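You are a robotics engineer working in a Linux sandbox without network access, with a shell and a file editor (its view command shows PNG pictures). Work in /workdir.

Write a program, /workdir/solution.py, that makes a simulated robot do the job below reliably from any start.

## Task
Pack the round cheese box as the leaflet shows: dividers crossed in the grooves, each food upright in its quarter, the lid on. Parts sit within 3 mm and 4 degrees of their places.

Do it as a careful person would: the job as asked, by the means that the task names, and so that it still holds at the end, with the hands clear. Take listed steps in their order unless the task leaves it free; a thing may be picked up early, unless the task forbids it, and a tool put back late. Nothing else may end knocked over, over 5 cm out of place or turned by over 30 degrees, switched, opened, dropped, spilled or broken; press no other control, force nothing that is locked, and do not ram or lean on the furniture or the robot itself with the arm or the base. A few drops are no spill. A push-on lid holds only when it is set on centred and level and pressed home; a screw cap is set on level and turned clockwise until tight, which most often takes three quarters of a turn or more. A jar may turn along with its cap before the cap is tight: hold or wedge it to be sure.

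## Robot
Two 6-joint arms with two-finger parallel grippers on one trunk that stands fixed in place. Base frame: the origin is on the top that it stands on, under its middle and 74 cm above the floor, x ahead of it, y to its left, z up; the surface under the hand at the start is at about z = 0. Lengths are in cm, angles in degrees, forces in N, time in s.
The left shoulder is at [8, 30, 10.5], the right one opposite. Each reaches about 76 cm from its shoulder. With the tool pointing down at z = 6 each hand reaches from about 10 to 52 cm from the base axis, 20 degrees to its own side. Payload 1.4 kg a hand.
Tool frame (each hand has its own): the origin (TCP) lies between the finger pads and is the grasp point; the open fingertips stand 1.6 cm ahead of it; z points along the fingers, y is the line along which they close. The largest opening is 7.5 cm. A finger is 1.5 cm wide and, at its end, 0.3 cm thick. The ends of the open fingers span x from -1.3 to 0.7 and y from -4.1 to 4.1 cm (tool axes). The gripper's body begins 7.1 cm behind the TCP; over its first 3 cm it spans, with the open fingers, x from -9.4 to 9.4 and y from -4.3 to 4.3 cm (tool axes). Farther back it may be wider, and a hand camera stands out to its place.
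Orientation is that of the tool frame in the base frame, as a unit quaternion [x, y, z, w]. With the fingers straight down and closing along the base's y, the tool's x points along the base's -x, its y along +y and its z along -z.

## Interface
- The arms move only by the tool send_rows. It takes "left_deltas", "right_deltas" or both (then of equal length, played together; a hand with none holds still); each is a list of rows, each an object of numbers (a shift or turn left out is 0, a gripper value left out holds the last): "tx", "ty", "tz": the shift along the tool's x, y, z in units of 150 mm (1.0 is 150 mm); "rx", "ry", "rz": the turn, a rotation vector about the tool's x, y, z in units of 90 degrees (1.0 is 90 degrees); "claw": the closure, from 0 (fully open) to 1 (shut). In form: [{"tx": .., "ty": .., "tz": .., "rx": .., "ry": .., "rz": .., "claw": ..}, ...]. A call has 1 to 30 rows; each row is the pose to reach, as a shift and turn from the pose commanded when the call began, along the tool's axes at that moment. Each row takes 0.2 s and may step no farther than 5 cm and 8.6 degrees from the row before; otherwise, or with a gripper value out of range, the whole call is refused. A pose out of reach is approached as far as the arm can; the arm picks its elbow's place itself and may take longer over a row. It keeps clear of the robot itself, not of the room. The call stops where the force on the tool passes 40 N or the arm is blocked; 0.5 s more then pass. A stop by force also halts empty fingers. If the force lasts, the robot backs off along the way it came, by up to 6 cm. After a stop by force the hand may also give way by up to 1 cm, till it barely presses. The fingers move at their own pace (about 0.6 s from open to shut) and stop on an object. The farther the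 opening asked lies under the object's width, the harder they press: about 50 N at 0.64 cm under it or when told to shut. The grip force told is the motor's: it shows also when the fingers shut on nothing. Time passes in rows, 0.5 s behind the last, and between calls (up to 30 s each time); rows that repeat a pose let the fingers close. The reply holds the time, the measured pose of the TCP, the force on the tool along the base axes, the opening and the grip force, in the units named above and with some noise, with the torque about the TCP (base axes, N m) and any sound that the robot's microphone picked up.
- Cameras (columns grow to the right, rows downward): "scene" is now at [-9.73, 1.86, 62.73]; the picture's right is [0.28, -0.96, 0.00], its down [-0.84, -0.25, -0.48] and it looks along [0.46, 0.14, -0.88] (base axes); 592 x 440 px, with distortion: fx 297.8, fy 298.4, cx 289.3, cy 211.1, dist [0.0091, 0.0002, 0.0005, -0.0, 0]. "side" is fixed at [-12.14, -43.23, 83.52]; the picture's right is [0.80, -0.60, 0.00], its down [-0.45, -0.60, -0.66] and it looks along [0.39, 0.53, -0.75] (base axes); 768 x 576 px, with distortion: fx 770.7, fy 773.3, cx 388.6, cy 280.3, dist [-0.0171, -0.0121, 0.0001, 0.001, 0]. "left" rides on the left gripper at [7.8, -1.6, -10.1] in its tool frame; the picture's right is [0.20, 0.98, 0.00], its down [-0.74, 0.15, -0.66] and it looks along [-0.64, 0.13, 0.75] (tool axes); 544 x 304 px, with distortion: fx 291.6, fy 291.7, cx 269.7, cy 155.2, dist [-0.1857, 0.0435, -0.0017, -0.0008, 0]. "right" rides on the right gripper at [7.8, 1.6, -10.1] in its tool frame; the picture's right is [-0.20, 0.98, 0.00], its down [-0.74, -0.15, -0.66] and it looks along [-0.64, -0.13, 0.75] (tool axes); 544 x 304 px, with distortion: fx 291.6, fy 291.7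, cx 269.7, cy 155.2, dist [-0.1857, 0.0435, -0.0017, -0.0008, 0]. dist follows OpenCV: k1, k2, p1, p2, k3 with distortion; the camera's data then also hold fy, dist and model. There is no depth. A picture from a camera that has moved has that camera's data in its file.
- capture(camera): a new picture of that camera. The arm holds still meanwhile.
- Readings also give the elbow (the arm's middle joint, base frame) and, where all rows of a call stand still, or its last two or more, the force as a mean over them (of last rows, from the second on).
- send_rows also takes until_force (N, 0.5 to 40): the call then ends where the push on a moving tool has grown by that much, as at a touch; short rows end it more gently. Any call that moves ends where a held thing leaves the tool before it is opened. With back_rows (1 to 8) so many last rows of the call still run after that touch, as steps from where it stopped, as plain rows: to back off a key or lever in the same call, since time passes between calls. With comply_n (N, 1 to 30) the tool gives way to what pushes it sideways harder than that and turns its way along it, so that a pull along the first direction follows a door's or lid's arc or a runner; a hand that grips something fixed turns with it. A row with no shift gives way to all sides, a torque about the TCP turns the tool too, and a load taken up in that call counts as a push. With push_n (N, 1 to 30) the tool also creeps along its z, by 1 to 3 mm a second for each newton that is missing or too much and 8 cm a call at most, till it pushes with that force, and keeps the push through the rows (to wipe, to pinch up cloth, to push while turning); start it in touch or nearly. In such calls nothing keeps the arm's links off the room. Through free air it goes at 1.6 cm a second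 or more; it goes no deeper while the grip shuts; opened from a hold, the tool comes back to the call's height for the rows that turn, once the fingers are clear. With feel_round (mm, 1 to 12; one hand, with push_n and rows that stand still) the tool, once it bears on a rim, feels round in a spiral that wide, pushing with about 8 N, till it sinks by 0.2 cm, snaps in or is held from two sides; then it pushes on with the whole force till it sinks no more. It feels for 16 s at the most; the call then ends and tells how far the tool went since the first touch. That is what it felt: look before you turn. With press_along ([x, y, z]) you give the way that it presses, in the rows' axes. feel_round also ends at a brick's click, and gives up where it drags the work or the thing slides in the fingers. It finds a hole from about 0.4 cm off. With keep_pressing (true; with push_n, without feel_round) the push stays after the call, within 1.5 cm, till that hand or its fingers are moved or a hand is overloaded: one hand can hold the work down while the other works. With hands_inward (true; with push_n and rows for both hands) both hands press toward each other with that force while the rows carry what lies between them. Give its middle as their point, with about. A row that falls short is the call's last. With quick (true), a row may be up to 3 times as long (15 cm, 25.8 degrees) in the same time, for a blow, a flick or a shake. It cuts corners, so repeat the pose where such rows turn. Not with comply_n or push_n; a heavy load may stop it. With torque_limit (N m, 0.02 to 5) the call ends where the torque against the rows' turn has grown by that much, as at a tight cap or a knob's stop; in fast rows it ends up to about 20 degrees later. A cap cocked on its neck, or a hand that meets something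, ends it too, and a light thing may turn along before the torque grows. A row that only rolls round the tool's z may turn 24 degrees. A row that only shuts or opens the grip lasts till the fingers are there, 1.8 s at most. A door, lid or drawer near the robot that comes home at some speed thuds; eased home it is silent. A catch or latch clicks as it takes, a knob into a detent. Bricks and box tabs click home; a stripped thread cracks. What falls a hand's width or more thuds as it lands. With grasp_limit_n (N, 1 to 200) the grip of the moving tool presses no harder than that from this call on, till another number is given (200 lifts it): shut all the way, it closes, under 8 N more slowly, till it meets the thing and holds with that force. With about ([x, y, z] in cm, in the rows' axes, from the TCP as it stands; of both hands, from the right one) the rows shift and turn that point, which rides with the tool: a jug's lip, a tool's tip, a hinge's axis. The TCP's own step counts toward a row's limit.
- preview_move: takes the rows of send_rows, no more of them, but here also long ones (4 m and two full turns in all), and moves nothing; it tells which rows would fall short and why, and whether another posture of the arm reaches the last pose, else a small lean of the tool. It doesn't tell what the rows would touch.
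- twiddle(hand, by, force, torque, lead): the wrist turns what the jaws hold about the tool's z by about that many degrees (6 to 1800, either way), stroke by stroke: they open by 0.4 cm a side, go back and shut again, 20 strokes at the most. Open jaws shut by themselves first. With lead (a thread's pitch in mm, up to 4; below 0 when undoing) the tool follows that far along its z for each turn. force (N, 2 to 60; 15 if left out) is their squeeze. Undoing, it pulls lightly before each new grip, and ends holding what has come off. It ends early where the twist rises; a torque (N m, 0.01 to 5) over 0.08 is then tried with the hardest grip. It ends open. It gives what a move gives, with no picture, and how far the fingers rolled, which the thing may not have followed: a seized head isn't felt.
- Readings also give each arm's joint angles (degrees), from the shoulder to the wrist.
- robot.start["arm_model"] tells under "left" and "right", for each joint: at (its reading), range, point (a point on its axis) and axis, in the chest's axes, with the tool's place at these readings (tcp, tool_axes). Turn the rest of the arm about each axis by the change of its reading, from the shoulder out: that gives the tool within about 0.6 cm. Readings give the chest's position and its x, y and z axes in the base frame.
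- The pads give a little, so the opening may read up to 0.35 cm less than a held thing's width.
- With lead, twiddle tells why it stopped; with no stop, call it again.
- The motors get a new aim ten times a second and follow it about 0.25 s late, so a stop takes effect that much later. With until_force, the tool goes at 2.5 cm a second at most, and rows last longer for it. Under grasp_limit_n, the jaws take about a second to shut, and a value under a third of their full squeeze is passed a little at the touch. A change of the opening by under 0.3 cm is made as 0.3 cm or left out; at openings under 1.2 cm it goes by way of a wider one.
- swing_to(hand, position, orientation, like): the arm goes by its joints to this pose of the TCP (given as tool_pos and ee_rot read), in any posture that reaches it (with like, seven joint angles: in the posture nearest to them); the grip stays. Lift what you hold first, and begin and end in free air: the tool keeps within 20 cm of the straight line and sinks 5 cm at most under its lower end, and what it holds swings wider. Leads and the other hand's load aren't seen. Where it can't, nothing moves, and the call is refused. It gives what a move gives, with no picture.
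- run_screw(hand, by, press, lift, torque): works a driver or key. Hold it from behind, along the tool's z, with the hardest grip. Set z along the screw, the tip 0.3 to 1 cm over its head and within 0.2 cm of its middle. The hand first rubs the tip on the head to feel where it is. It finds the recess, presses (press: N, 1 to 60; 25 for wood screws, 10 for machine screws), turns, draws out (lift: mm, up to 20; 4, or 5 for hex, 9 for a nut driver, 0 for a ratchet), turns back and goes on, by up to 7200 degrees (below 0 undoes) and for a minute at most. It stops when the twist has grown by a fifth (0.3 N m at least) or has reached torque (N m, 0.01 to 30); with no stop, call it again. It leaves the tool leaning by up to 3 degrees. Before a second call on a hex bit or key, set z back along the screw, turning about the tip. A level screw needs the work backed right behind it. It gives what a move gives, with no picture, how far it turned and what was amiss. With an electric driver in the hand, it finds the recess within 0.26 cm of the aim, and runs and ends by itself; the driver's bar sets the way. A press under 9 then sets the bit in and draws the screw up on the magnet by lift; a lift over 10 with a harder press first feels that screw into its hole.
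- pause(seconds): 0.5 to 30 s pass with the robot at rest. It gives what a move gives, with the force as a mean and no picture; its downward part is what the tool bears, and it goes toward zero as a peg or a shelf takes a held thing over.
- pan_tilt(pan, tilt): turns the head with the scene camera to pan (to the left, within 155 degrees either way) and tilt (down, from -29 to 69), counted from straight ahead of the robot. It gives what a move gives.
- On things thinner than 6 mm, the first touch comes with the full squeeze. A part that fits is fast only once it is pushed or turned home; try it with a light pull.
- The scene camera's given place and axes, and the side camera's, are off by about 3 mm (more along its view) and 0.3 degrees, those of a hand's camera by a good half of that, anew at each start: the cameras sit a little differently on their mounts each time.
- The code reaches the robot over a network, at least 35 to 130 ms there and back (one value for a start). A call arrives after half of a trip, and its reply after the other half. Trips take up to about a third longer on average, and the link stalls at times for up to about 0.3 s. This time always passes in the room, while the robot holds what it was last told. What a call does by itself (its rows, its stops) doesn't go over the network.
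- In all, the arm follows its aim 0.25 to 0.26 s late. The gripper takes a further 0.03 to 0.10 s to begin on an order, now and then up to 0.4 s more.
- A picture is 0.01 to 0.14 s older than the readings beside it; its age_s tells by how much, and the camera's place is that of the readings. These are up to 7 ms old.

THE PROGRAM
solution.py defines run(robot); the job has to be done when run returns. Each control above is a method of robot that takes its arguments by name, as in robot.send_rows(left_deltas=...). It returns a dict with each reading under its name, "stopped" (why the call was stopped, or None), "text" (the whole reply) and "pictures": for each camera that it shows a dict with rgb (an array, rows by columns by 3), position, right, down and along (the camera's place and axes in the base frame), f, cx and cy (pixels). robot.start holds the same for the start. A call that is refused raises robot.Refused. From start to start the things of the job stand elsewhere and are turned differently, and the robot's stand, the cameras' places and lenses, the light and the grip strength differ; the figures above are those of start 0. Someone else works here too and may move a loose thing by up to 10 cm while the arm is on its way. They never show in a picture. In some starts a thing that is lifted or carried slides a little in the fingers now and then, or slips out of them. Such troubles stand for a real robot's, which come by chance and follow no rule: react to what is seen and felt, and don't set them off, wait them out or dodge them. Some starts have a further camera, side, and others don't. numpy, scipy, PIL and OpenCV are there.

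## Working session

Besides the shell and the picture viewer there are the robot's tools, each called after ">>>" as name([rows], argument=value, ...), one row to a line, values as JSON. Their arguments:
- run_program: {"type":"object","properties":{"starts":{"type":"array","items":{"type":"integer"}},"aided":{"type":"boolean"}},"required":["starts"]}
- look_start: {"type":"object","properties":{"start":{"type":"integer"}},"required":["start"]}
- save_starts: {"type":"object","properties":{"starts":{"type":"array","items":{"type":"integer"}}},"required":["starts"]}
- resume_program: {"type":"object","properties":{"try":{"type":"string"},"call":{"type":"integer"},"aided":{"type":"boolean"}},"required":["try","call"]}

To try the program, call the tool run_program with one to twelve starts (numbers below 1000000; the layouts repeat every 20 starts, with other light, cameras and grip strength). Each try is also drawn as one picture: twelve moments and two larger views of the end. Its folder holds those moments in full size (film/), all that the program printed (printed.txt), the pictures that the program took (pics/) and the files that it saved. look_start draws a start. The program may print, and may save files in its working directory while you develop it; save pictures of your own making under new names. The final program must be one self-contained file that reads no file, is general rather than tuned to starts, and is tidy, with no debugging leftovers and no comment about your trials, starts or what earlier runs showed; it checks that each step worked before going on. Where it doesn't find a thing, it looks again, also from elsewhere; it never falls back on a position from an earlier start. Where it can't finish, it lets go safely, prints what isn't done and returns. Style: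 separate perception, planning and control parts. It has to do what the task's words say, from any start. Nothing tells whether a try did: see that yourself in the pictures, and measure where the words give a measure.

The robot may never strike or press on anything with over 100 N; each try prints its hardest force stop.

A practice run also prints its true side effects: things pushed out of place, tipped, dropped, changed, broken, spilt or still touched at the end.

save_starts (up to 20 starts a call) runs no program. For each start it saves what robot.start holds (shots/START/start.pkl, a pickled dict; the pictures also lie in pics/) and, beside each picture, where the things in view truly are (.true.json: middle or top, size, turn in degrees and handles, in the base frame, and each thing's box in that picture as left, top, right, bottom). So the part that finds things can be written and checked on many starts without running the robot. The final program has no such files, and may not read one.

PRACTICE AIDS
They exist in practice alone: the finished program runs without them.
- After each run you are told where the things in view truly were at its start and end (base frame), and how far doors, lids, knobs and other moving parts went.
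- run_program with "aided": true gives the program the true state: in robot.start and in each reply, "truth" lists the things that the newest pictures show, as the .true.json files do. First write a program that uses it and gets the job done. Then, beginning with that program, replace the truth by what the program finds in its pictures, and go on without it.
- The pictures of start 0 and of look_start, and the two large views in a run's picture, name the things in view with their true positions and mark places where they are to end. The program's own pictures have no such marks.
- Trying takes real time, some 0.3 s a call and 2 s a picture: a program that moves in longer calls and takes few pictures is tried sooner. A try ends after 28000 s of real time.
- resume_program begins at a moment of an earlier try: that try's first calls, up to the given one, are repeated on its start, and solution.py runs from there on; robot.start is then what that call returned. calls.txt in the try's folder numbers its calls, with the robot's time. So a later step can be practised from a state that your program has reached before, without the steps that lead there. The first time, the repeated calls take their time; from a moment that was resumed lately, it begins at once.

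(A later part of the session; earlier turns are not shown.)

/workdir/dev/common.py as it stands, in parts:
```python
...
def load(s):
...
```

>>> run_program(starts=[3])

```text
start 3: the program ran to its end; ended at 36 s after 29 calls; force stops 0; side effects: none; picture: runs/005_start3/film.png
truly, at the start (base frame, cm): round cheese box middle [30.7, 10.2, 2.8], turned -94.0 degrees; notched divider middle [39.7, -17.1, 2.6], turned -91.0 degrees; notched divider middle [44.2, -17.2, 2.6], turned -91.0 degrees; waxed cheddar truckle middle [23.4, -21.8, 2.3], turned -91.0 degrees; cracker stack middle [23.6, -11.8, 2.5], turned -91.0 degrees; herb goat cheese middle [32.1, -22.0, 2.2], turned -91.0 degrees; fig chutney jar middle [32.3, -12.0, 2.6], turned -91.0 degrees; round box lid middle [33.1, 34.8, 2.4], turned -88.0 degrees; lid tray middle [33.1, 34.8, 0.6], turned -88.0 degrees; picnic tray middle [33.0, -17.0, 1.0], turned -91.0 degrees; picnic cheese box leaflet middle [59.8, 11.6, 13.3], turned -90.0 degrees
truly, at the end (base frame, cm): round cheese box middle [30.7, 10.2, 2.8], turned -94.0 degrees; notched divider middle [39.7, -17.1, 2.6], turned -91.0 degrees; notched divider middle [44.2, -17.2, 2.6], turned -91.0 degrees; waxed cheddar truckle middle [23.4, -21.8, 2.3], turned -91.0 degrees; cracker stack middle [23.6, -11.8, 2.5], turned -91.0 degrees; herb goat cheese middle [32.1, -22.0, 2.2], turned -91.0 degrees; fig chutney jar middle [32.3, -12.0, 2.6], turned -91.0 degrees; round box lid middle [33.1, 34.8, 2.4], turned -88.0 degrees; picnic tray middle [33.0, -17.0, 1.0], turned -91.0 degrees; lid tray middle [33.1, 34.8, 0.6], turned -88.0 degrees; picnic cheese box leaflet middle [59.8, 11.6, 13.3], turned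 -90.0 degrees
```

```bash
cd /workdir; cat runs/005_start3/out.txt | cut -c1-420
```

```text
swing left [20.00 1.00 9.00 | y-50.0 p15.0 r0.0] -> [20.13 0.76 8.95 | y-49.9 p14.8 r-0.3] None 1.5
every row is in reach
[20.08 0.75 8.94 | y-50.1 p14.9 r-0.3]
[20.08 0.75 8.93 | y-50.1 p14.9 r-0.3]
[20.08 0.75 8.93 | y-50.1 p14.9 r-0.3]
move left [20.10 1.00 9.00 | y-50.0 p15.0 r0.0] -> [20.08 0.76 8.93 | y-50.1 p14.9 r-0.3] None 5.4 [1.0, -1.6, 0.3] 7.5 0.0
    [20.09 0.76 8.92 | y-50.1 p14.9 r-0.3]
move left [20.20 1.00 9.00 | y-50.0 p15.0 r0.0] -> [20.14 0.80 8.93 | y-49.9 p14.8 r-0.3] None 7.2 [0.9, -1.5, 0.0] 7.5 0.1
    [20.14 0.80 8.93 | y-49.9 p14.8 r-0.3]
move left [20.20 1.10 9.00 | y-50.0 p15.0 r0.0] -> [20.15 0.89 8.96 | y-49.9 p14.8 r-0.3] None 9.1 [-0.1, -1.7, -0.1] 7.5 0.0
    [20.15 0.89 8.96 | y-49.9 p14.8 r-0.3]
move left [20.20 1.10 9.10 | y-50.0 p15.0 r0.0] -> [20.15 0.89 8.96 | y-49.9 p14.8 r-0.3] None 10.9 [0.8, -1.4, 0.5] 7.5 0.0
    [20.15 0.90 8.96 | y-49.9 p14.8 r-0.3]
move left [20.00 1.00 9.00 | y-50.0 p15.0 r0.0] -> [20.03 0.87 8.95 | y-50.0 p14.9 r-0.2] None 12.7 [1.9, -0.7, -0.2] 7.5 0.0
    [20.03 0.87 8.95 | y-50.0 p14.9 r-0.2]
move left [19.95 1.00 9.00 | y-50.0 p15.0 r0.0] -> [20.00 0.86 8.95 | y-50.0 p14.8 r-0.2] None 14.5 [1.3, -0.2, 1.0] 7.5 0.0
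    [19.99 0.86 8.95 | y-50.0 p14.8 r-0.2]
move left [20.00 1.00 9.00 | y-50.0 p15.0 r0.0] -> [20.02 0.95 8.90 | y-50.0 p14.8 r0.1] None 17.3 [-0.1, -0.2, 0.4] 0.0 43.8
move left [20.00 1.00 3.50 | y-50.0 p15.0 r0.0] -> [19.98 0.94 3.75 | y-49.9 p15.1 r-0.1] None 18.9 [-0.2, -0.7, 1.0] 0.0 43.4
move left [20.00 1.00 0.50 | y-50.0 p15.0 r0.0] -> [19.90 0.87 1.69 | y-50.0 p15.0 r-0.1] stopped in row 9 (left hand): the force on the tool changed by as much as was asked; the commanded pose now lies on the row's line, as far along as the tool got 21.2 [0.4, 2.1, 0.7] 0.0 44.0
['right_tool_pos: [39.68, -29.61, 12.18]', 'right_ee_rot: [-0.001, 1.0, 0.003, -0.013]']
[19.96 0.91 1.72 | y-49.9 p15.0 r-0.1]
move left [20.00 1.00 0.40 | y-50.0 p15.0 r0.0] -> [19.96 0.91 1.71 | y-49.9 p15.0 r-0.1] None 23.6 [-0.6, 0.6, 1.2] 0.0 43.4
move left [20.00 1.00 0.30 | y-50.0 p15.0 r0.0] -> [19.95 0.90 1.71 | y-49.9 p15.0 r-0.1] None 25.0 [0.4, -0.2, 2.4] 0.0 43.6
move left [20.00 1.00 0.20 | y-50.0 p15.0 r0.0] -> [19.97 0.91 1.70 | y-49.9 p15.0 r-0.1] None 26.4 [-0.2, -0.5, 1.5] 0.0 43.8
move left [20.00 1.00 0.10 | y-50.0 p15.0 r0.0] -> [19.95 0.90 1.70 | y-49.9 p15.0 r-0.1] None 27.7 [-0.6, -1.5, 3.4] 0.0 43.5
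move left [20.00 1.00 0.00 | y-50.0 p15.0 r0.0] -> [19.95 0.90 1.70 | y-50.0 p15.0 r-0.1] None 29.1 [0.4, -1.2, 3.7] 0.0 43.6
move left [20.00 1.00 3.00 | y-50.0 p15.0 r0.0] -> [19.93 1.05 3.82 | y-50.0 p14.6 r0.1] None 30.8 [-0.7, -0.6, -1.2] 0.0 43.9
move left [19.93 1.05 -1.18 | y-50.0 p14.6 r0.1] -> [19.92 1.08 1.70 | y-50.0 p14.7 r0.0] stopped in row 13 (left hand): the force on the tool changed by as much as was asked; the commanded pose now lies on the row's line, as far along as the tool got 34.0 [-1.8, 2.6, 0.6] 0.0 43.8
['right_tool_pos: [39.68, -29.61, 12.18]', 'right_ee_rot: [-0.001, 1.0, 0.003, -0.013]']
move left [19.93 1.05 1.82 | y-50.0 p14.6 r0.1] -> [19.90 1.08 4.31 | y-50.0 p14.6 r0.1] None 35.8 [0.3, -0.2, -0.7] 0.0 43.5
```

```bash
cd /workdir; ls; ls dev runs; wc -l dev/*.py
```

```text
dev
pics
runs
shots
solution.py
start0
dev:
common.py
e1.py
e2.py
e2b.py
e3.py
e4.py
e5.py
e6.py
fit_004_start1.pkl
fit_004_start14.pkl
fit_004_start3.pkl
fit_all.pkl
fit_all2.pkl
g1.py
g1.txt
g22.txt
kin.py
l1.py
l2.py
leaf.py
list.py
m0.png
m1.png
mont.py
p6.png
p7.png
per.py
reach.py
x1.py
x2.py
x3.py
x4.py
xl.py
z.png

runs:
002_start0
003_start11
004_start1
004_start14
004_start3
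005_start3
   38 dev/common.py
   44 dev/e1.py
   31 dev/e2.py
   30 dev/e2b.py
   20 dev/e3.py
   32 dev/e4.py
   54 dev/e5.py
   23 dev/e6.py
   17 dev/g1.py
   56 dev/kin.py
   16 dev/l1.py
   40 dev/l2.py
   16 dev/leaf.py
   10 dev/list.py
   15 dev/mont.py
  140 dev/per.py
   11 dev/reach.py
   27 dev/x1.py
   32 dev/x2.py
   26 dev/x3.py
   23 dev/x4.py
   40 dev/xl.py
  741 total
```

```bash
cd /workdir/dev; cat kin.py xl.py common.py mont.py
```

```text
import numpy as np
from scipy.spatial.transform import Rotation as Rot
def pose(R=None,p=(0,0,0)):
    T=np.eye(4)
    if R is not None: T[:3,:3]=R
    T[:3,3]=p
    return T
def inv(T):
    return pose(T[:3,:3].T,-T[:3,:3].T@T[:3,3])
def rot(v):
    return Rot.from_rotvec(v).as_matrix()
def rotz(d): return rot([0,0,np.radians(d)])
def roty(d): return rot([0,np.radians(d),0])
def rotx(d): return rot([np.radians(d),0,0])
DOWN=np.diag([-1.,1,-1])
def tool(p,yaw=0,pitch=0,roll=0):
    "yaw: heading the camera looks to; pitch>0 fingers point forward"
    return pose(rotz(yaw)@roty(-pitch)@rotx(roll)@DOWN,p)
class Kin:
    def __init__(s,start,hand):
        m=start['arm_model'][hand]
        s.idx=[0,1,3,4,5,6]
        c=np.array(start['chest position'])
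        s.q0=np.array(m['at'])[s.idx];s.lim=np.array(m['range'])[s.idx]
        s.pt=np.array(m['point'])[s.idx]+c;s.ax=np.array(m['axis'])[s.idx]
        s.ax/=np.linalg.norm(s.ax,axis=1)[:,None]
        s.T0=pose(Rot.from_matrix(np.array(m['tool_axes']).T).as_matrix(),np.array(m['tcp'])+c)
    def fk(s,q,jac=False):
        T=np.eye(4);A=[];P=[]
        for i in range(6):
            A.append(T[:3,:3]@s.ax[i]);P.append(T[:3,:3]@s.pt[i]+T[:3,3])
            R=rot(s.ax[i]*np.radians(q[i]-s.q0[i]))
            T=T@pose(R,s.pt[i]-R@s.pt[i])
        T=T@s.T0
        if not jac: return T
        A=np.array(A);P=np.array(P)
        return T,np.vstack([np.cross(A,T[:3,3]-P).T,A.T]),P
    def ik(s,T,q=None,margin=0):
        if q is None:
            q=s.q0.copy()
            d=T[:3,3]-T[:3,2]*20-s.pt[0]
            q[0]=np.degrees(np.arctan2(d[1],d[0]))*s.ax[0,2]
            F=s.fk(q)
            a=F[:3,:3].T@T[:3,0]
            q[5]=np.clip(np.degrees(np.arctan2(a[1],a[0]))*np.sign(s.ax[5]@s.T0[:3,2]),-110,110)
        q=np.array(q,float)
        W=np.array([1,1,1,20,20,20.])
        for it in range(60):
            F,J,_=s.fk(q,True)
            e=np.r_[T[:3,3]-F[:3,3],Rot.from_matrix(T[:3,:3]@F[:3,:3].T).as_rotvec()]*W
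            if np.linalg.norm(e)<1e-3: break
            J=J*W[:,None]
            dq=np.degrees(J.T@np.linalg.solve(J@J.T+np.eye(6)*0.5,e))
            dq*=min(1,20/np.abs(dq).max())
            q=np.clip(q+dq,s.lim[:,0]+margin,s.lim[:,1]-margin)
        return q,np.linalg.norm(e)
import pickle
class Log:
    def __init__(s,robot):
        s.r=robot;s.start=robot.start;s.Refused=robot.Refused;s.log=[('start',{},robot.start)]
    def __getattr__(s,n):
        f=getattr(s.r,n)
        def g(*a,**k):
            o=f(*a,**k);s.log.append((n,k or a,o));return o
        return g
    def save(s): pickle.dump(s.log,open('log.pkl','wb'))
def read(o,h): return pose(Rot.from_quat(o[h+'_ee_rot']).as_matrix(),o[h+'_tool_pos'])
def show(T): 
    e=Rot.from_matrix(T[:3,:3]@DOWN).as_euler('ZYX',degrees=True)
    return '[%.2f %.2f %.2f | y%.1f p%.1f r%.1f]'%(*T[:3,3],e[0],-e[1],e[2])
class XArm:
    def __init__(s,r,h):
        s.r=r;s.h=h;s.cmd=read(r.start,h);s.K=Kin(r.start,h);s.o=r.start
    def swing(s,T):
        s.o=s.r.swing_to(hand=s.h,position=list(map(float,T[:3,3])),orientation=list(map(float,Rot.from_matrix(T[:3,:3]).as_quat())))
        s.cmd=T.copy();print('swing',s.h,show(T),'->',show(read(s.o,s.h)),s.o['stopped'],s.o['time']);return s.o
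    def move(s,T,claw=None,step=2.0,hold=0,**k):
        D=inv(s.cmd)@T;v=Rot.from_matrix(D[:3,:3]).as_rotvec();t=D[:3,3]
        n=int(max(1,np.ceil(np.linalg.norm(t)/step),np.ceil(np.degrees(np.linalg.norm(v))/6)))
        rows=[]
        for f in list(np.arange(1,n+1)/n)+[1]*hold:
            row=dict(zip(('tx','ty','tz','rx','ry','rz'),map(float,np.r_[t*f/15,v*f/(np.pi/2)])))
            if claw is not None: row['claw']=claw
            rows.append(row)
        s.o=s.r.send_rows(**{s.h+'_deltas':rows},**k);s.cmd=T.copy()
        print('move',s.h,show(T),'->',show(read(s.o,s.h)),s.o['stopped'],s.o['time'],s.o[s.h+'_wrist_force'],s.o[s.h+'_grip_width'],s.o[s.h+'_finger_force']);return s.o
def truth(o):
    th={}
    for x in o['truth']['things'] if isinstance(o['truth'],dict) else o['truth']:
        n=x['name']
        if n=='notched divider': n+=' A' if x['tilt']<90 else ' B'
        th[n]=x
    return th
def campose(p):
    return pose(Rot.from_matrix(np.array([p['right'],p['down'],p['along']]).T).as_matrix(),p['position'])
def handeye(start,h): return inv(read(start,h))@campose(start['pictures'][h])
import json,pickle,numpy as np,cv2
def load(s):
    d=pickle.load(open(f'/workdir/shots/{s}/start.pkl','rb'))
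    th={}
    for c in d['pictures']:
        for x in json.load(open(f'/workdir/shots/{s}/pics/000_{c}.true.json'))['things']:
            n=x['name']
            if n=='notched divider': n+=' A' if x['tilt']<90 else ' B'
            th[n]=x
    return d,th
def proj(p,P):
    P=np.asarray(P,float)
    R=np.array([p['right'],p['down'],p['along']])
    q=(P-np.array(p['position']))@R.T
    x=q[...,0]/q[...,2];y=q[...,1]/q[...,2]
    k1,k2,p1,p2,k3=p['dist']
    r2=x*x+y*y;k=1+k1*r2+k2*r2*r2+k3*r2**3
    xd=x*k+2*p1*x*y+p2*(r2+2*x*x);yd=y*k+p1*(r2+2*y*y)+2*p2*x*y
    return np.stack([xd*p['f']+p['cx'],yd*p['fy']+p['cy']],-1)
def warp(p,O,U,V,w,h):
    g=np.array(O)+np.arange(w)[None,:,None]*np.array(U)+np.arange(h)[:,None,None]*np.array(V)
    uv=proj(p,g).astype(np.float32)
    return cv2.remap(p['rgb'],uv[...,0],uv[...,1],cv2.INTER_CUBIC)
def logpics(run):
    "list of (picture dict, camera name, last reading dict, truth)"
    l=pickle.load(open(f'/workdir/runs/{run}/log.pkl','rb'));out=[];last=l[0][2]
    for n,k,o in l[1:]:
        if 'time' in o: last=o
        if n=='capture':
            for c,p in o['pictures'].items(): out.append((p,c,last,o.get('truth')))
    return l[0][2],out
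def grid(im,x0,y0,k,step=1):
    im=np.ascontiguousarray(im)
    for x in range(int(np.ceil(x0)),int(x0+im.shape[1]*k)+1,step):
        c=int(round((x-x0)/k));o=im.copy();cv2.line(o,(c,0),(c,im.shape[0]),(0,255,255),1);im=cv2.addWeighted(o,.6 if x==0 else .25,im,.4 if x==0 else .75,0);cv2.putText(im,str(x),(c+2,12),0,.4,(0,255,0),1)
    for y in range(int(np.ceil(y0)),int(y0+im.shape[0]*k)+1,step):
        c=int(round((y-y0)/k));o=im.copy();cv2.line(o,(0,c),(im.shape[1],c),(0,255,255),1);im=cv2.addWeighted(o,.6 if y==0 else .25,im,.4 if y==0 else .75,0);cv2.putText(im,str(y),(2,c-2),0,.4,(0,255,0),1)
    return im
import sys,cv2,numpy as np
def mont(files,cols,out,scale=1.0,labels=None):
    ims=[cv2.imread(f) if isinstance(f,str) else f for f in files]
    ims=[cv2.resize(i,None,fx=scale,fy=scale,interpolation=cv2.INTER_CUBIC if scale>1 else cv2.INTER_AREA) for i in ims]
    h=max(i.shape[0] for i in ims);w=max(i.shape[1] for i in ims)
    rows=(len(ims)+cols-1)//cols
    M=np.zeros((rows*h,cols*w,3),np.uint8)
    for k,i in enumerate(ims):
        i=i.copy()
        if labels: cv2.putText(i,str(labels[k]),(4,16),0,0.55,(0,255,255),1,cv2.LINE_AA)
        M[k//cols*h:k//cols*h+i.shape[0],k%cols*w:k%cols*w+i.shape[1]]=i
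    cv2.imwrite(out,M)
if __name__=='__main__':
    out=sys.argv[1];cols=int(sys.argv[2]);sc=float(sys.argv[3])
    mont(sys.argv[4:],cols,out,sc,[f.split('/')[-1] for f in sys.argv[4:]])
```

```bash
cd /workdir/dev; cat per.py e6.py
```

```text
import cv2
from kin import *
import os
GAM=float(os.environ.get('GAM',1));MIX=np.array([[.3,1,0],[.55,-1,1],[.15,0,-1]])
class View:
    def __init__(s,pic):
        s.pose=pose(Rot.from_matrix(np.array([pic['right'],pic['down'],pic['along']]).T).as_matrix(),pic['position'])
        s.f=np.array([pic['f'],pic.get('fy',pic['f'])]);s.c=np.array([pic['cx'],pic['cy']]);s.dist=np.array(pic.get('dist',np.zeros(5)),float)
        s.rgb=pic['rgb']
        r,g,b=np.moveaxis(np.log(cv2.GaussianBlur(s.rgb.astype(np.float32),(0,0),0.6)+20),2,0)
        s.tone=np.dstack([.3*r+.55*g+.15*b,r-g,g-b]).astype(np.float32)
        s.lin=cv2.GaussianBlur(((s.rgb.astype(np.float32)+14)/128)**GAM,(0,0),0.6)
        s.free=np.zeros(r.shape,np.uint8);s.free[2:-2,2:-2]=1
    def project(s,T,P):
        q=P@T[:3,:3].T+T[:3,3]
        z=np.maximum(q[...,2],0.5);x=q[...,0]/z;y=q[...,1]/z
        k1,k2,p1,p2,k3=s.dist;r2=np.minimum(x*x+y*y,4);k=1+r2*(k1+r2*(k2+r2*k3))
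        return np.stack([x*k+2*p1*x*y+p2*(r2+2*x*x),y*k+p1*(r2+2*y*y)+2*p2*x*y],-1)*s.f+s.c
    def sample(s,im,uv,mode=cv2.INTER_LINEAR):
        uv=uv.astype(np.float32);return cv2.remap(im,uv[...,0],uv[...,1],mode)
    def hide(s,T,P,grow=5):
        m=np.zeros_like(s.free);cv2.fillConvexPoly(m,cv2.convexHull(np.round(s.project(T,P)).astype(np.int32)),1)
        s.free[cv2.dilate(m,np.ones((2*grow+1,)*2,np.uint8))>0]=0
FING=[(1.6,.6,-.5,.3),(-.9,.7,-3.1,.75),(-3,.7,-5.8,1.6),(-5.5,.7,-9,2.3),(-9,.7,-9,2.3)]
def hide_hand(v,H,w):
    for sg in (-1,1):
        for a,b in zip(FING,FING[1:]):
            v.hide(inv(H),np.array([(x,sg*(w/2+y),z) for z,x0,x1,t in (a,b) for x in (x0,x1) for y in (0,t)]))
    v.hide(inv(H),np.array([(x,y,z) for x in(.7,-3,-9) for y in (-5,-2.5,0,2.5,5) for z in (-6.5,-9)]))
LUM=np.array([1.,0,0]);GREEN=np.array([.5,1,0])/1.12;ANY=np.zeros(3)
def edges(P,D,sign,tag):
    "points, directions to the side that has more of sign"
    n=len(P[0]);return np.c_[P[0],P[1],np.broadcast_to(D,(n,3)),np.tile(sign,(n,1)),np.full(n,tag)]
def ring(r,z,n):
    a=(np.arange(n)+.5)*2*np.pi/n;o=np.c_[np.cos(a),np.sin(a),0*a]
    return (o*r+[0,0,z],np.c_[-o[:,1],o[:,0],0*a]),o
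def seg(a,b,n):
    a=np.array(a,float);b=np.array(b,float);return (a+(b-a)*((np.arange(n)+.5)/n)[:,None],np.tile((b-a)/np.linalg.norm(b-a),(n,1)))
G0=dict(ri=8.3,ro=8.7,b0=1.2,b1=3.2,rr=7.6,g0=.25,g1=.65,fl=.4,rb=8.7)
def box_edges(eye,g=G0,ribs=True):
    E=[]
    def inside(e):
        P=e[:,:3];t=(5.6-P[:,2])/(eye[2]-P[:,2]);return np.linalg.norm((P+(eye-P)*t[:,None])[:,:2],axis=1)<8.1
    P,o=ring(g['ri'],5.6,120);far=o@eye<6;e=edges(P,o,LUM,0);E.append(e[far])
    P,o=ring(g['ro'],5.6,120);E.append(edges(P,o,ANY,1))
    for z,d,t in ((g['b0'],-1,2),(g['b1'],1,3)):
        P,o=ring(g['rb'],z,120);E.append(edges(P,[0,0,d],GREEN,t)[o@eye>11])
    P,o=ring(g['ri'],g['fl'],60);e=edges(P,-o,LUM,4);E.append(e[inside(e)&(o@eye<5)])
    if ribs:
      for k in range(4):
        R=rotz(90*k);c=R.T@eye
        if c[0]>5.5: continue
        for sg in (-1,1):
            for y,d,t in ((g['g0'],1,5),(g['g1'],-1,6)):
                P=seg(R@[g['rr'],sg*y,1.0],R@[g['rr'],sg*y,4.1],12);e=edges(P,R@[0,sg*d,0],LUM,t);E.append(e[inside(e)])
    return np.vstack(E)
def normals(v,T,E):
    uv=v.project(T,E[:,:3]);t=v.project(T,E[:,:3]+.01*E[:,3:6])-uv
    n=np.c_[-t[:,1],t[:,0]];n/=np.linalg.norm(n,axis=1)[:,None]+1e-12
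    n*=np.where(((v.project(T,E[:,:3]+.01*E[:,6:9])-uv)*n).sum(1)<0,-1,1)[:,None]
    return uv,n
def strength(d,E):
    sg=E[:,None,9:12]
    return np.where(sg.any(-1),(d*sg).sum(-1),np.linalg.norm(d,axis=-1))
def match(v,T,E,reach):
    uv,n=normals(v,T,E)
    s=np.arange(-reach-1.5,reach+1.6,.5);S=uv[:,None]+s[None,:,None]*n[:,None];t=n[:,None,::-1]*[-1,1]
    prof=sum(v.sample(v.lin,S+k*t) for k in (-1.2,0,1.2))/3;prof=prof/(prof.mean(1,keepdims=True)+1e-4)@MIX/GAM
    g=strength(prof[:,4:]-prof[:,:-4],E);s=s[2:-2]
    ok=v.sample(v.free,S[:,2:-2],cv2.INTER_NEAREST)>0
    m=g[:,1:-1];peak=(m>=g[:,:-2])&(m>g[:,2:])&ok[:,1:-1]
    sc=np.where(peak,np.sqrt(np.maximum(m,0))*np.exp(-.5*(s[1:-1]/reach)**2),0)
    i=sc.argmax(1);r=np.arange(len(E));a,b,c=g[r,i],g[r,i+1],g[r,i+2]
    off=s[i+1]+.25*(a-c)/np.minimum(a-2*b+c,-1e-6)
    w=np.where(sc[r,i]>0,np.clip((b-.025)/.08,0,1),0)
    seen=ok[:,len(s)//2]
    return uv+np.where(w>0,off,0)[:,None]*n,n,w*seen,seen
def support(v,T,E,shifts,span=1.5):
    uv,n=normals(v,T,E);S=uv[:,None]+shifts[None]
    g=strength(v.sample(v.tone,S+span*n[:,None])-v.sample(v.tone,S-span*n[:,None]),E)
    return (np.clip(g,-.1,.2)*v.sample(v.free,S,cv2.INTER_NEAREST)).sum(0)
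def twist(x): return pose(rot(np.radians(x[3:6])),x[:3])
def fit(terms,sigma,reaches,x=None):
    sigma=np.array(sigma,float);x=np.zeros(len(sigma)) if x is None else np.array(x,float)
    for reach in reaches:
        M=[]
        for v,model,place in terms:
            T=place(x);E=model(inv(T)[:3,3]);tg,n,w,seen=match(v,T,E,reach)
            M.append((v,place,E[seen],tg[seen],n[seen],w[seen]))
        w=np.concatenate([m[5] for m in M])
        res=lambda x:np.concatenate([((v.project(place(x),E[:,:3])-tg)*n).sum(1) for v,place,E,tg,n,_ in M])
        r=res(x);J=np.array([(res(x+d*1e-3)-r)/1e-3 for d in np.eye(len(x))]).T
        d=np.zeros(len(x))
        for c in np.geomspace(reach,max(.5,reach/5),8):
            k=w/(1+((r+J@d)/c)**2)**2/max(1,c)**2
            A=J.T@(J*k[:,None])+np.diag(sigma**-2)
            d=-np.linalg.solve(A,J.T@(k*r)+x/sigma**2)
        x=x+d;r=r+J@d
    return x,np.linalg.inv(A),(w*(np.abs(r)<1)).sum()/max(1,len(r)),M,r

G0.update(ri=8.32,b0=1.35,b1=3.24,rr=7.54,g0=.225,g1=.72,fl=.5,rb=8.745)
def drum(eye,r,z0,z1,rho,tag,top=True,bottom=True,near=None,n=40):
    "outline of an upright cylinder with rounded edges"
    E=[];d=np.hypot(*eye[:2])
    for z,up,on in ((z1-rho,1,top),(z0+rho,-1,bottom)):
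        if not on: continue
        (P,t),o=ring(r-rho,z,n);m=np.cross(t,eye-P);m/=np.linalg.norm(m,axis=1)[:,None];m*=np.sign((m*o).sum(1))[:,None]
        far=o@eye<2.1
        E.append(edges((P+rho*m,t),m,ANY,tag+(up<0))[far if up>0 else ~far])
        if up>0 and near is not None: E.append(edges((P+rho*.7*(o+[0,0,1]),t),[0,0,1],near,tag+2)[~far])
    if d>3:
        for sg in (-1,1):
            a=np.arctan2(eye[1],eye[0])+sg*np.arccos(r/d);o=np.array([np.cos(a),np.sin(a),0])
            E.append(edges(seg(o*r+[0,0,z0+rho],o*r+[0,0,z1-rho],7),o,ANY,tag+3))
    return E
def band(eye,r,z,sign,tag,n=40):
    P,o=ring(r,z,n);return edges(P,[0,0,1],sign,tag)[o@eye>2.1+.2*np.hypot(*eye[:2])]
YEL=np.array([.5,.4,.77])
F0={'waxed cheddar truckle':dict(r=2.3,h=3.8,rho=.4),'herb goat cheese':dict(r=2.1,h=3.6,rho=.25),
    'cracker stack':dict(r=2.12,h=4.1,b0=1.0,b1=3.0),'fig chutney jar':dict(r=2.1,rc=2.05,h=4.3,c=3.4,b0=.5,b1=2.3),
    'round box lid':dict(r=9.2,h=1.5,g0=7.3,g1=7.6,k=1.3,k0=2.5,k1=4.0)}
def food_edges(eye,name,g):
    if 'ched' in name: E=drum(eye,g['r'],0,g['h'],g['rho'],10)
    if 'goat' in name: E=drum(eye,g['r'],0,g['h'],g['rho'],20)
    if 'crack' in name: E=drum(eye,g['r'],0,g['h'],.05,30,near=LUM)+[band(eye,2.15,g['b0'],-YEL,34),band(eye,2.15,g['b1'],YEL,35)]
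    if 'jar' in name: E=drum(eye,g['rc'],g['c'],g['h'],.05,40,bottom=False,near=LUM)[:2]+drum(eye,g['r'],0,3.2,.2,44,top=False)+[band(eye,g['rc'],g['c'],YEL,48),band(eye,g['r'],g['b0'],LUM,49),band(eye,g['r'],g['b1'],-LUM,50)]
    if 'lid' in name:
        E=drum(eye,g['k'],g['k0'],g['k1'],.25,60,n=24)
        P,o=ring(g['r'],g['h'],120);E.append(edges(P,o,ANY,64))
        P,o=ring(g['g0'],g['h'],100);E.append(edges(P,-o,GREEN,65))
        P,o=ring(g['g1'],g['h'],100);E.append(edges(P,o,GREEN,66))
    return np.vstack(E)
def divider_edges(eye,up):
    s=np.sign(eye[1]);E=[]
    for sx in (-1,1):
        E+=[edges(seg((sx*.8,-s*.2,4.4),(sx*7.8,-s*.2,4.4),18),[0,-s,0],ANY,70),edges(seg((sx*.8,s*.2,4.4),(sx*7.8,s*.2,4.4),18),[0,-s,0],LUM,71)]
        if abs(eye[1])>1: E.append(edges(seg((sx*.8,s*.2,0),(sx*7.8,s*.2,0),18),[0,0,-1],ANY,72))
        y=-s*.2 if sx*eye[0]>8.2 else s*.2
        E.append(edges(seg((sx*8.2,y,.4),(sx*8.2,y,4.0),12),[sx,0,0],ANY,73))
    return np.vstack(E)
from e1 import *
from scipy.optimize import least_squares
np.set_printoptions(precision=2,suppress=True,linewidth=200)
D=pickle.load(open('fit_all2.pkl','rb'))
for run in ('004_start1','004_start3','004_start14'):
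  st,_=logpics(run)
  for h in ('left','right'):
    K=Kin(st,h);H=handeye(st,h);S=[d for d in D if d[2]==run and d[3]==h]
    rd=[campose(d[5])@inv(H) for d in S];tr=[d[0]@inv(H) for d in S]
    Q=[K.ik(T,np.array(d[4][h+'_joint angles'])[K.idx])[0] for T,d in zip(rd,S)]
    def grav(q):
        T,J,P=K.fk(q,True);M=[(P[1]+P[2])/2,P[2],(P[2]+P[3])/2,P[3],(T@[-4.4,0,-12,1])[:3]];m=[.8,.5,.6,.4,.9];first=[1,1,2,2,5]
        return np.array([sum(J[3:,i]@np.cross(p-P[i],[0,0,-.0981*w]) for p,w,f in zip(M,m,first) if i<=f) for i in range(6)])
    G=[grav(q) for q in Q];e=1e-3
    for name,sig in (('const+tool',[e]*6+[1]*3+[4]*3+[.2]*3+[3]*3+[e]*6),('joints',[3]*6+[e]*3+[e]*3+[.2]*3+[.2]*3+[e]*6),('joints+c',[3]*6+[2]*3+[e]*3+[.2]*3+[.2]*3+[e]*6),('joints+g',[3]*6+[e]*3+[e]*3+[.2]*3+[.2]*3+[1]*6),('joints+g+c',[3]*6+[2]*3+[e]*3+[.2]*3+[.2]*3+[1]*6)):
        def res(x):
            o=[]
            for q,g,U in zip(Q,G,tr):
                F=K.fk(q+x[:6]+x[18:]*g);F=pose(rot(np.radians(x[9:12]))@F[:3,:3],F[:3,3]+x[6:9])@twist(x[12:18])
                o.append(np.r_[F[:3,3]-U[:3,3],np.degrees(Rot.from_matrix(F[:3,:3]@U[:3,:3].T).as_rotvec())])
            return np.array(o)
        x=least_squares(lambda x:np.r_[(res(x)/[.1,.1,.1,.3,.3,.3]).ravel(),x/sig],np.zeros(24),loss='soft_l1').x
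        print(run[4:],h[0],name.ljust(11),np.sqrt((res(x)**2).mean(0)),x[np.array(sig)>.5])
```

```bash
cd /workdir/dev; python - <<'E'
from common import *
d,th=load(0)
for k,v in d.items():
    if k in('pictures','text'): continue
    print(k,v if k!='arm_model' else '')
print(json.dumps(d['arm_model']))
print({k:(v if k!='rgb' else v.shape) for k,v in d['pictures']['left'].items()})
for k,v in th.items(): print(k,v)
E
cat x4.py; cat e1.py
```

```text
stopped None
time 0.0
left_tool_pos [39.46, 29.67, 11.76]
left_ee_rot [0.0, 1.0, -0.002, -0.011]
left_wrist_force [-1.0, 0.6, 0.1]
left_wrist_torque [0.0, -0.02, 0.01]
left_grip_width 7.51
left_finger_force 0.0
left_joint angles [0.4, 25.1, 0.0, 75.7, 80.5, 89.7, 0.4]
left_elbow [19.21, 29.9, 34.4]
right_tool_pos [39.63, -29.68, 12.21]
right_ee_rot [0.0, 1.0, 0.002, -0.013]
right_wrist_force [0.5, 0.0, 0.4]
right_wrist_torque [0.01, -0.04, -0.04]
right_grip_width 7.51
right_finger_force 0.0
right_joint angles [0.4, 25.9, 0.0, 73.7, 81.9, 89.8, 0.4]
right_elbow [19.5, -29.9, 34.3]
chest position [0.02, 0.02, 10.5]
chest axes [[1.0, 0.0, 0.0], [0.0, 1.0, 0.0], [0.0, 0.0, 1.0]]
head pan, tilt [16.5, 61.1]
arm_model 
{"left": {"at": [0.38, 25.14, 0.0, 75.73, 80.47, 89.75, 0.39], "range": [[-148.0, 173.0], [-88.0, 118.0], [0.0, 0.0], [2.0, 175.0], [-88.0, 88.0], [2.0, 178.0], [-118.0, 118.0]], "point": [[6.0, 30.0, -4.09], [8.0, 29.98, 0.0], [8.0, 29.98, 0.0], [19.21, 29.91, 23.9], [44.41, 29.74, 25.17], [48.18, 29.72, 17.68], [44.15, 29.73, 14.25]], "axis": [[0.0, 0.0, -1.0], [0.0066, 1.0, 0.0], [0.0, 0.0, 0.0], [0.0066, 1.0, 0.0], [0.0066, 1.0, 0.0], [0.9997, -0.0066, -0.0235], [0.0235, 0.0043, 0.9997]], "slides": [false, false, false, false, false, false, false], "tcp": [39.44, 29.68, 1.25], "tool_axes": [[-0.9997, -0.0002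, 0.0235], [-0.0003, 1.0, -0.0043], [-0.0235, -0.0043, -0.9997]]}, "right": {"at": [0.39, 25.86, 0.0, 73.72, 81.94, 89.75, 0.4], "range": [[-148.0, 173.0], [-88.0, 118.0], [0.0, 0.0], [2.0, 175.0], [-88.0, 88.0], [2.0, 178.0], [-118.0, 118.0]], "point": [[6.0, -30.0, -4.09], [8.0, -29.98, 0.0], [8.0, -29.98, 0.0], [19.51, -29.9, 23.76], [44.67, -29.73, 25.6], [48.42, -29.71, 18.1], [44.38, -29.72, 14.68]], "axis": [[0.0, 0.0, 1.0], [-0.0069, 1.0, 0.0], [0.0, 0.0, 0.0], [-0.0069, 1.0, 0.0], [-0.0069, 1.0, 0.0], [-0.9996, -0.0069, 0.0264], [-0.0265, 0.0041, -0.9996]], "slides": [false, false, false, false, false, false, false], "tcp": [39.64, -29.67, 1.7], "tool_axes": [[-0.9997, 0.0, 0.0265], [0.0001, 1.0, 0.0041], [-0.0265, 0.0041, -0.9996]]}}
{'position': array([31.93, 28.1 , 21.98]), 'right': array([-2.043e-01,  9.789e-01,  4.000e-04]), 'down': array([0.753 , 0.1569, 0.639 ]), 'along': array([ 0.6255,  0.1309, -0.7692]), 'f': 291.6, 'cx': 269.7, 'cy': 155.2, 'fy': 291.7, 'dist': array([-0.1857,  0.0435, -0.0017, -0.0008,  0.    ]), 'model': 'radial', 'age_s': 0.118, 'rgb': (304, 544, 3)}
round cheese box {'name': 'round cheese box', 'centre': [28.3, 14.6, 2.8], 'size': [17.4, 17.4, 5.6], 'yaw': -62.0, 'tilt': 0, 'foot_top_z': [0.0, 5.6], 'box': [311, 225, 439, 346]}
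notched divider A {'name': 'notched divider', 'centre': [35.5, -11.7, 2.6], 'size': [16.4, 0.4, 4.4], 'yaw': -90.0, 'tilt': 0, 'foot_top_z': [0.4, 4.8], 'box': [499, 334, 563, 417]}
notched divider B {'name': 'notched divider', 'centre': [40.0, -11.7, 2.6], 'size': [16.4, 0.4, 4.4], 'yaw': -90.0, 'tilt': 180, 'foot_top_z': [0.4, 4.8], 'box': [524, 318, 581, 378]}
waxed cheddar truckle {'name': 'waxed cheddar truckle', 'centre': [19.3, -16.6, 2.3], 'size': [4.6, 4.6, 3.8], 'yaw': -90.0, 'tilt': 0, 'foot_top_z': [0.4, 4.2], 'box': [451, 463, 494, 514]}
cracker stack {'name': 'cracker stack', 'centre': [19.3, -6.6, 2.5], 'size': [4.3, 4.3, 4.1], 'yaw': -90.0, 'tilt': 0, 'foot_top_z': [0.4, 4.5], 'box': [400, 401, 437, 450]}
herb goat cheese {'name': 'herb goat cheese', 'centre': [28.0, -16.6, 2.2], 'size': [4.2, 4.2, 3.6], 'yaw': -90.0, 'tilt': 0, 'foot_top_z': [0.4, 4.0], 'box': [509, 426, 549, 472]}
fig chutney jar {'name': 'fig chutney jar', 'centre': [28.0, -6.6, 2.6], 'size': [4.2, 4.2, 4.3], 'yaw': -90.0, 'tilt': 0, 'foot_top_z': [0.4, 4.7], 'box': [455, 366, 492, 412]}
round box lid {'name': 'round box lid', 'centre': [29.3, 42.5, 2.4], 'size': [18.4, 18.4, 4.0], 'yaw': -91.0, 'tilt': 0, 'foot_top_z': [0.4, 4.4], 'box': [220, 142, 337, 225]}
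lid tray {'name': 'lid tray', 'centre': [29.3, 42.5, 0.6], 'size': [22.0, 28.0, 1.1], 'yaw': -91.0, 'tilt': 0, 'foot_top_z': [0.0, 1.1], 'box': [215, 118, 387, 261]}
picnic cheese box leaflet {'name': 'picnic cheese box leaflet', 'centre': [56.8, 14.6, 13.3], 'size': [42.0, 19.3, 26.5], 'yaw': -93.0, 'tilt': 0, 'foot_top_z': [0.0, 26.5], 'box': [400, -13, 703, 328]}
picnic tray {'name': 'picnic tray', 'centre': [28.8, -11.6, 1.0], 'size': [22.0, 28.0, 2.0], 'yaw': -90.0, 'tilt': 0, 'foot_top_z': [0.0, 2.0], 'box': [364, 315, 582, 556]}
def run(robot):
    import io,contextlib
    r=Log(robot);buf=io.StringIO()
    try:
      with contextlib.redirect_stdout(buf):
        L=XArm(r,'left')
        L.swing(tool([20,1,9],-50,15))
        print(r.preview_move(left_deltas=[{'tx':0.0}]).get('text')[:600])
        for i in range(3): print(show(read(r.pause(seconds=0.5),'left')))
        T=L.cmd.copy()
        for d in ([.1,0,0],[.2,0,0],[.2,.1,0],[.2,.1,.1],[0,0,0],[-.05,0,0]):
            L.move(pose(None,d)@T,hold=0);print('   ',show(read(r.pause(seconds=0.5),'left')))
        L.move(T,claw=1,hold=3)
        L.move(tool([20,1,3.5],-50,15),hold=2)
        o=L.move(tool([20,1,0.5],-50,15),step=.3,until_force=4);print(o['text'].split('\n')[9:11])
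        print(show(read(r.pause(seconds=0.5),'left')))
        for i in range(5):
            L.move(pose(None,[0,0,-.1])@L.cmd,hold=3)
        L.move(pose(None,[0,0,3])@L.cmd,hold=4)
        L.cmd=read(L.o,'left')
        o=L.move(pose(None,[0,0,-5])@L.cmd,step=.3,until_force=8);print(o['text'].split('\n')[9:11])
        L.move(pose(None,[0,0,3])@L.cmd,hold=4)
    finally: r.save();open('out.txt','w').write(buf.getvalue())
import sys,time
from common import *
from per import *
import xl,kin
xl.__dict__.update(kin.__dict__)
from xl import *
from mont import mont
def draw(v,T,E,sc=1,col=(0,255,0),im=None):
    if im is None:
        im=v.rgb[...,::-1].copy();im[v.free==0]//=2;im=cv2.resize(im,None,fx=sc,fy=sc,interpolation=cv2.INTER_CUBIC)
    for q in v.project(T,E[:,:3]):
        if np.abs(q).max()<2000: cv2.circle(im,tuple(np.round((q+.5)*sc-.5).astype(int)),1 if sc>2 else 0,col,-1)
    return im
def locate(v,B,g=G0):
    T0=inv(v.pose)@B
    sh=np.mgrid[-50:51:2,-50:51:2].reshape(2,-1).T.astype(float)
    best=None
    for dz in (-1,0,1):
        T1=pose(None,T0[:3,3]/np.linalg.norm(T0[:3,3])*dz)@T0
        E=box_edges(inv(T1)[:3,3],g,False);sc=support(v,T1,E[E[:,12]!=1],sh,2.5);i=sc.argmax()
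        if best is None or sc[i]>best[0]: best=(sc[i],dz,sh[i],T1)
    _,dz,d,T1=best
    x=np.r_[T1[:3,3]-T0[:3,3]+np.r_[d/v.f*T1[2,3],0],0,0,0]
    place=lambda x:pose(T0[:3,:3]@rot(np.radians(x[3:6])),T0[:3,3]+x[:3])
    x,*_=fit([(v,lambda e:box_edges(e,g,False),place)],[2,2,2,4,4,4],[8,6,4,3,2],x)
    sc=[]
    for a in np.arange(-12,12.1,.5):
        T=place(x+[0,0,0,0,0,a]);E=box_edges(inv(T)[:3,3],g);E=E[E[:,12]>=5]
        sc.append((support(v,T,E,np.zeros((1,2)))[0] if len(E) else 0,a))
    x[5]+=max(sc)[1]
    x,C,q,M,r=fit([(v,lambda e:box_edges(e,g),place)],[2,2,2,4,4,6],[3,3,2,2,2],x)
    return place(x),C,q
if __name__=='__main__':
    run=sys.argv[1];st,P=logpics(run);th=truth(st);b=th['round cheese box']
    B=pose(rotz(b['yaw']),b['centre'][:2]+[0]);ims=[];out=[]
    for p,c,last,_ in P:
        if c=='scene' or np.linalg.norm(np.array(last[c+'_tool_pos'][:2])-B[:2,3])>17: continue
        v=View(p);H=handeye(st,c);hide_hand(v,H,7.5)
        T,C,q=locate(v,B)
        true=B@inv(T)@inv(H);rd=v.pose@inv(H)
        print(c[0],show(rd),'dp',np.round(true[:3,3]-rd[:3,3],2),'dr',np.round(np.degrees(Rot.from_matrix(true[:3,:3]@rd[:3,:3].T).as_rotvec()),1),'sd',np.round(np.sqrt(np.diag(C))[3:],1),'q%.2f'%q)
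        ims.append(draw(v,T,box_edges(inv(T)[:3,3])));out.append((p,c,last,T))
    pickle.dump(out,open(f'fit_{run}.pkl','wb'))
    mont(ims[::2][:12],3,'m0.png')
```

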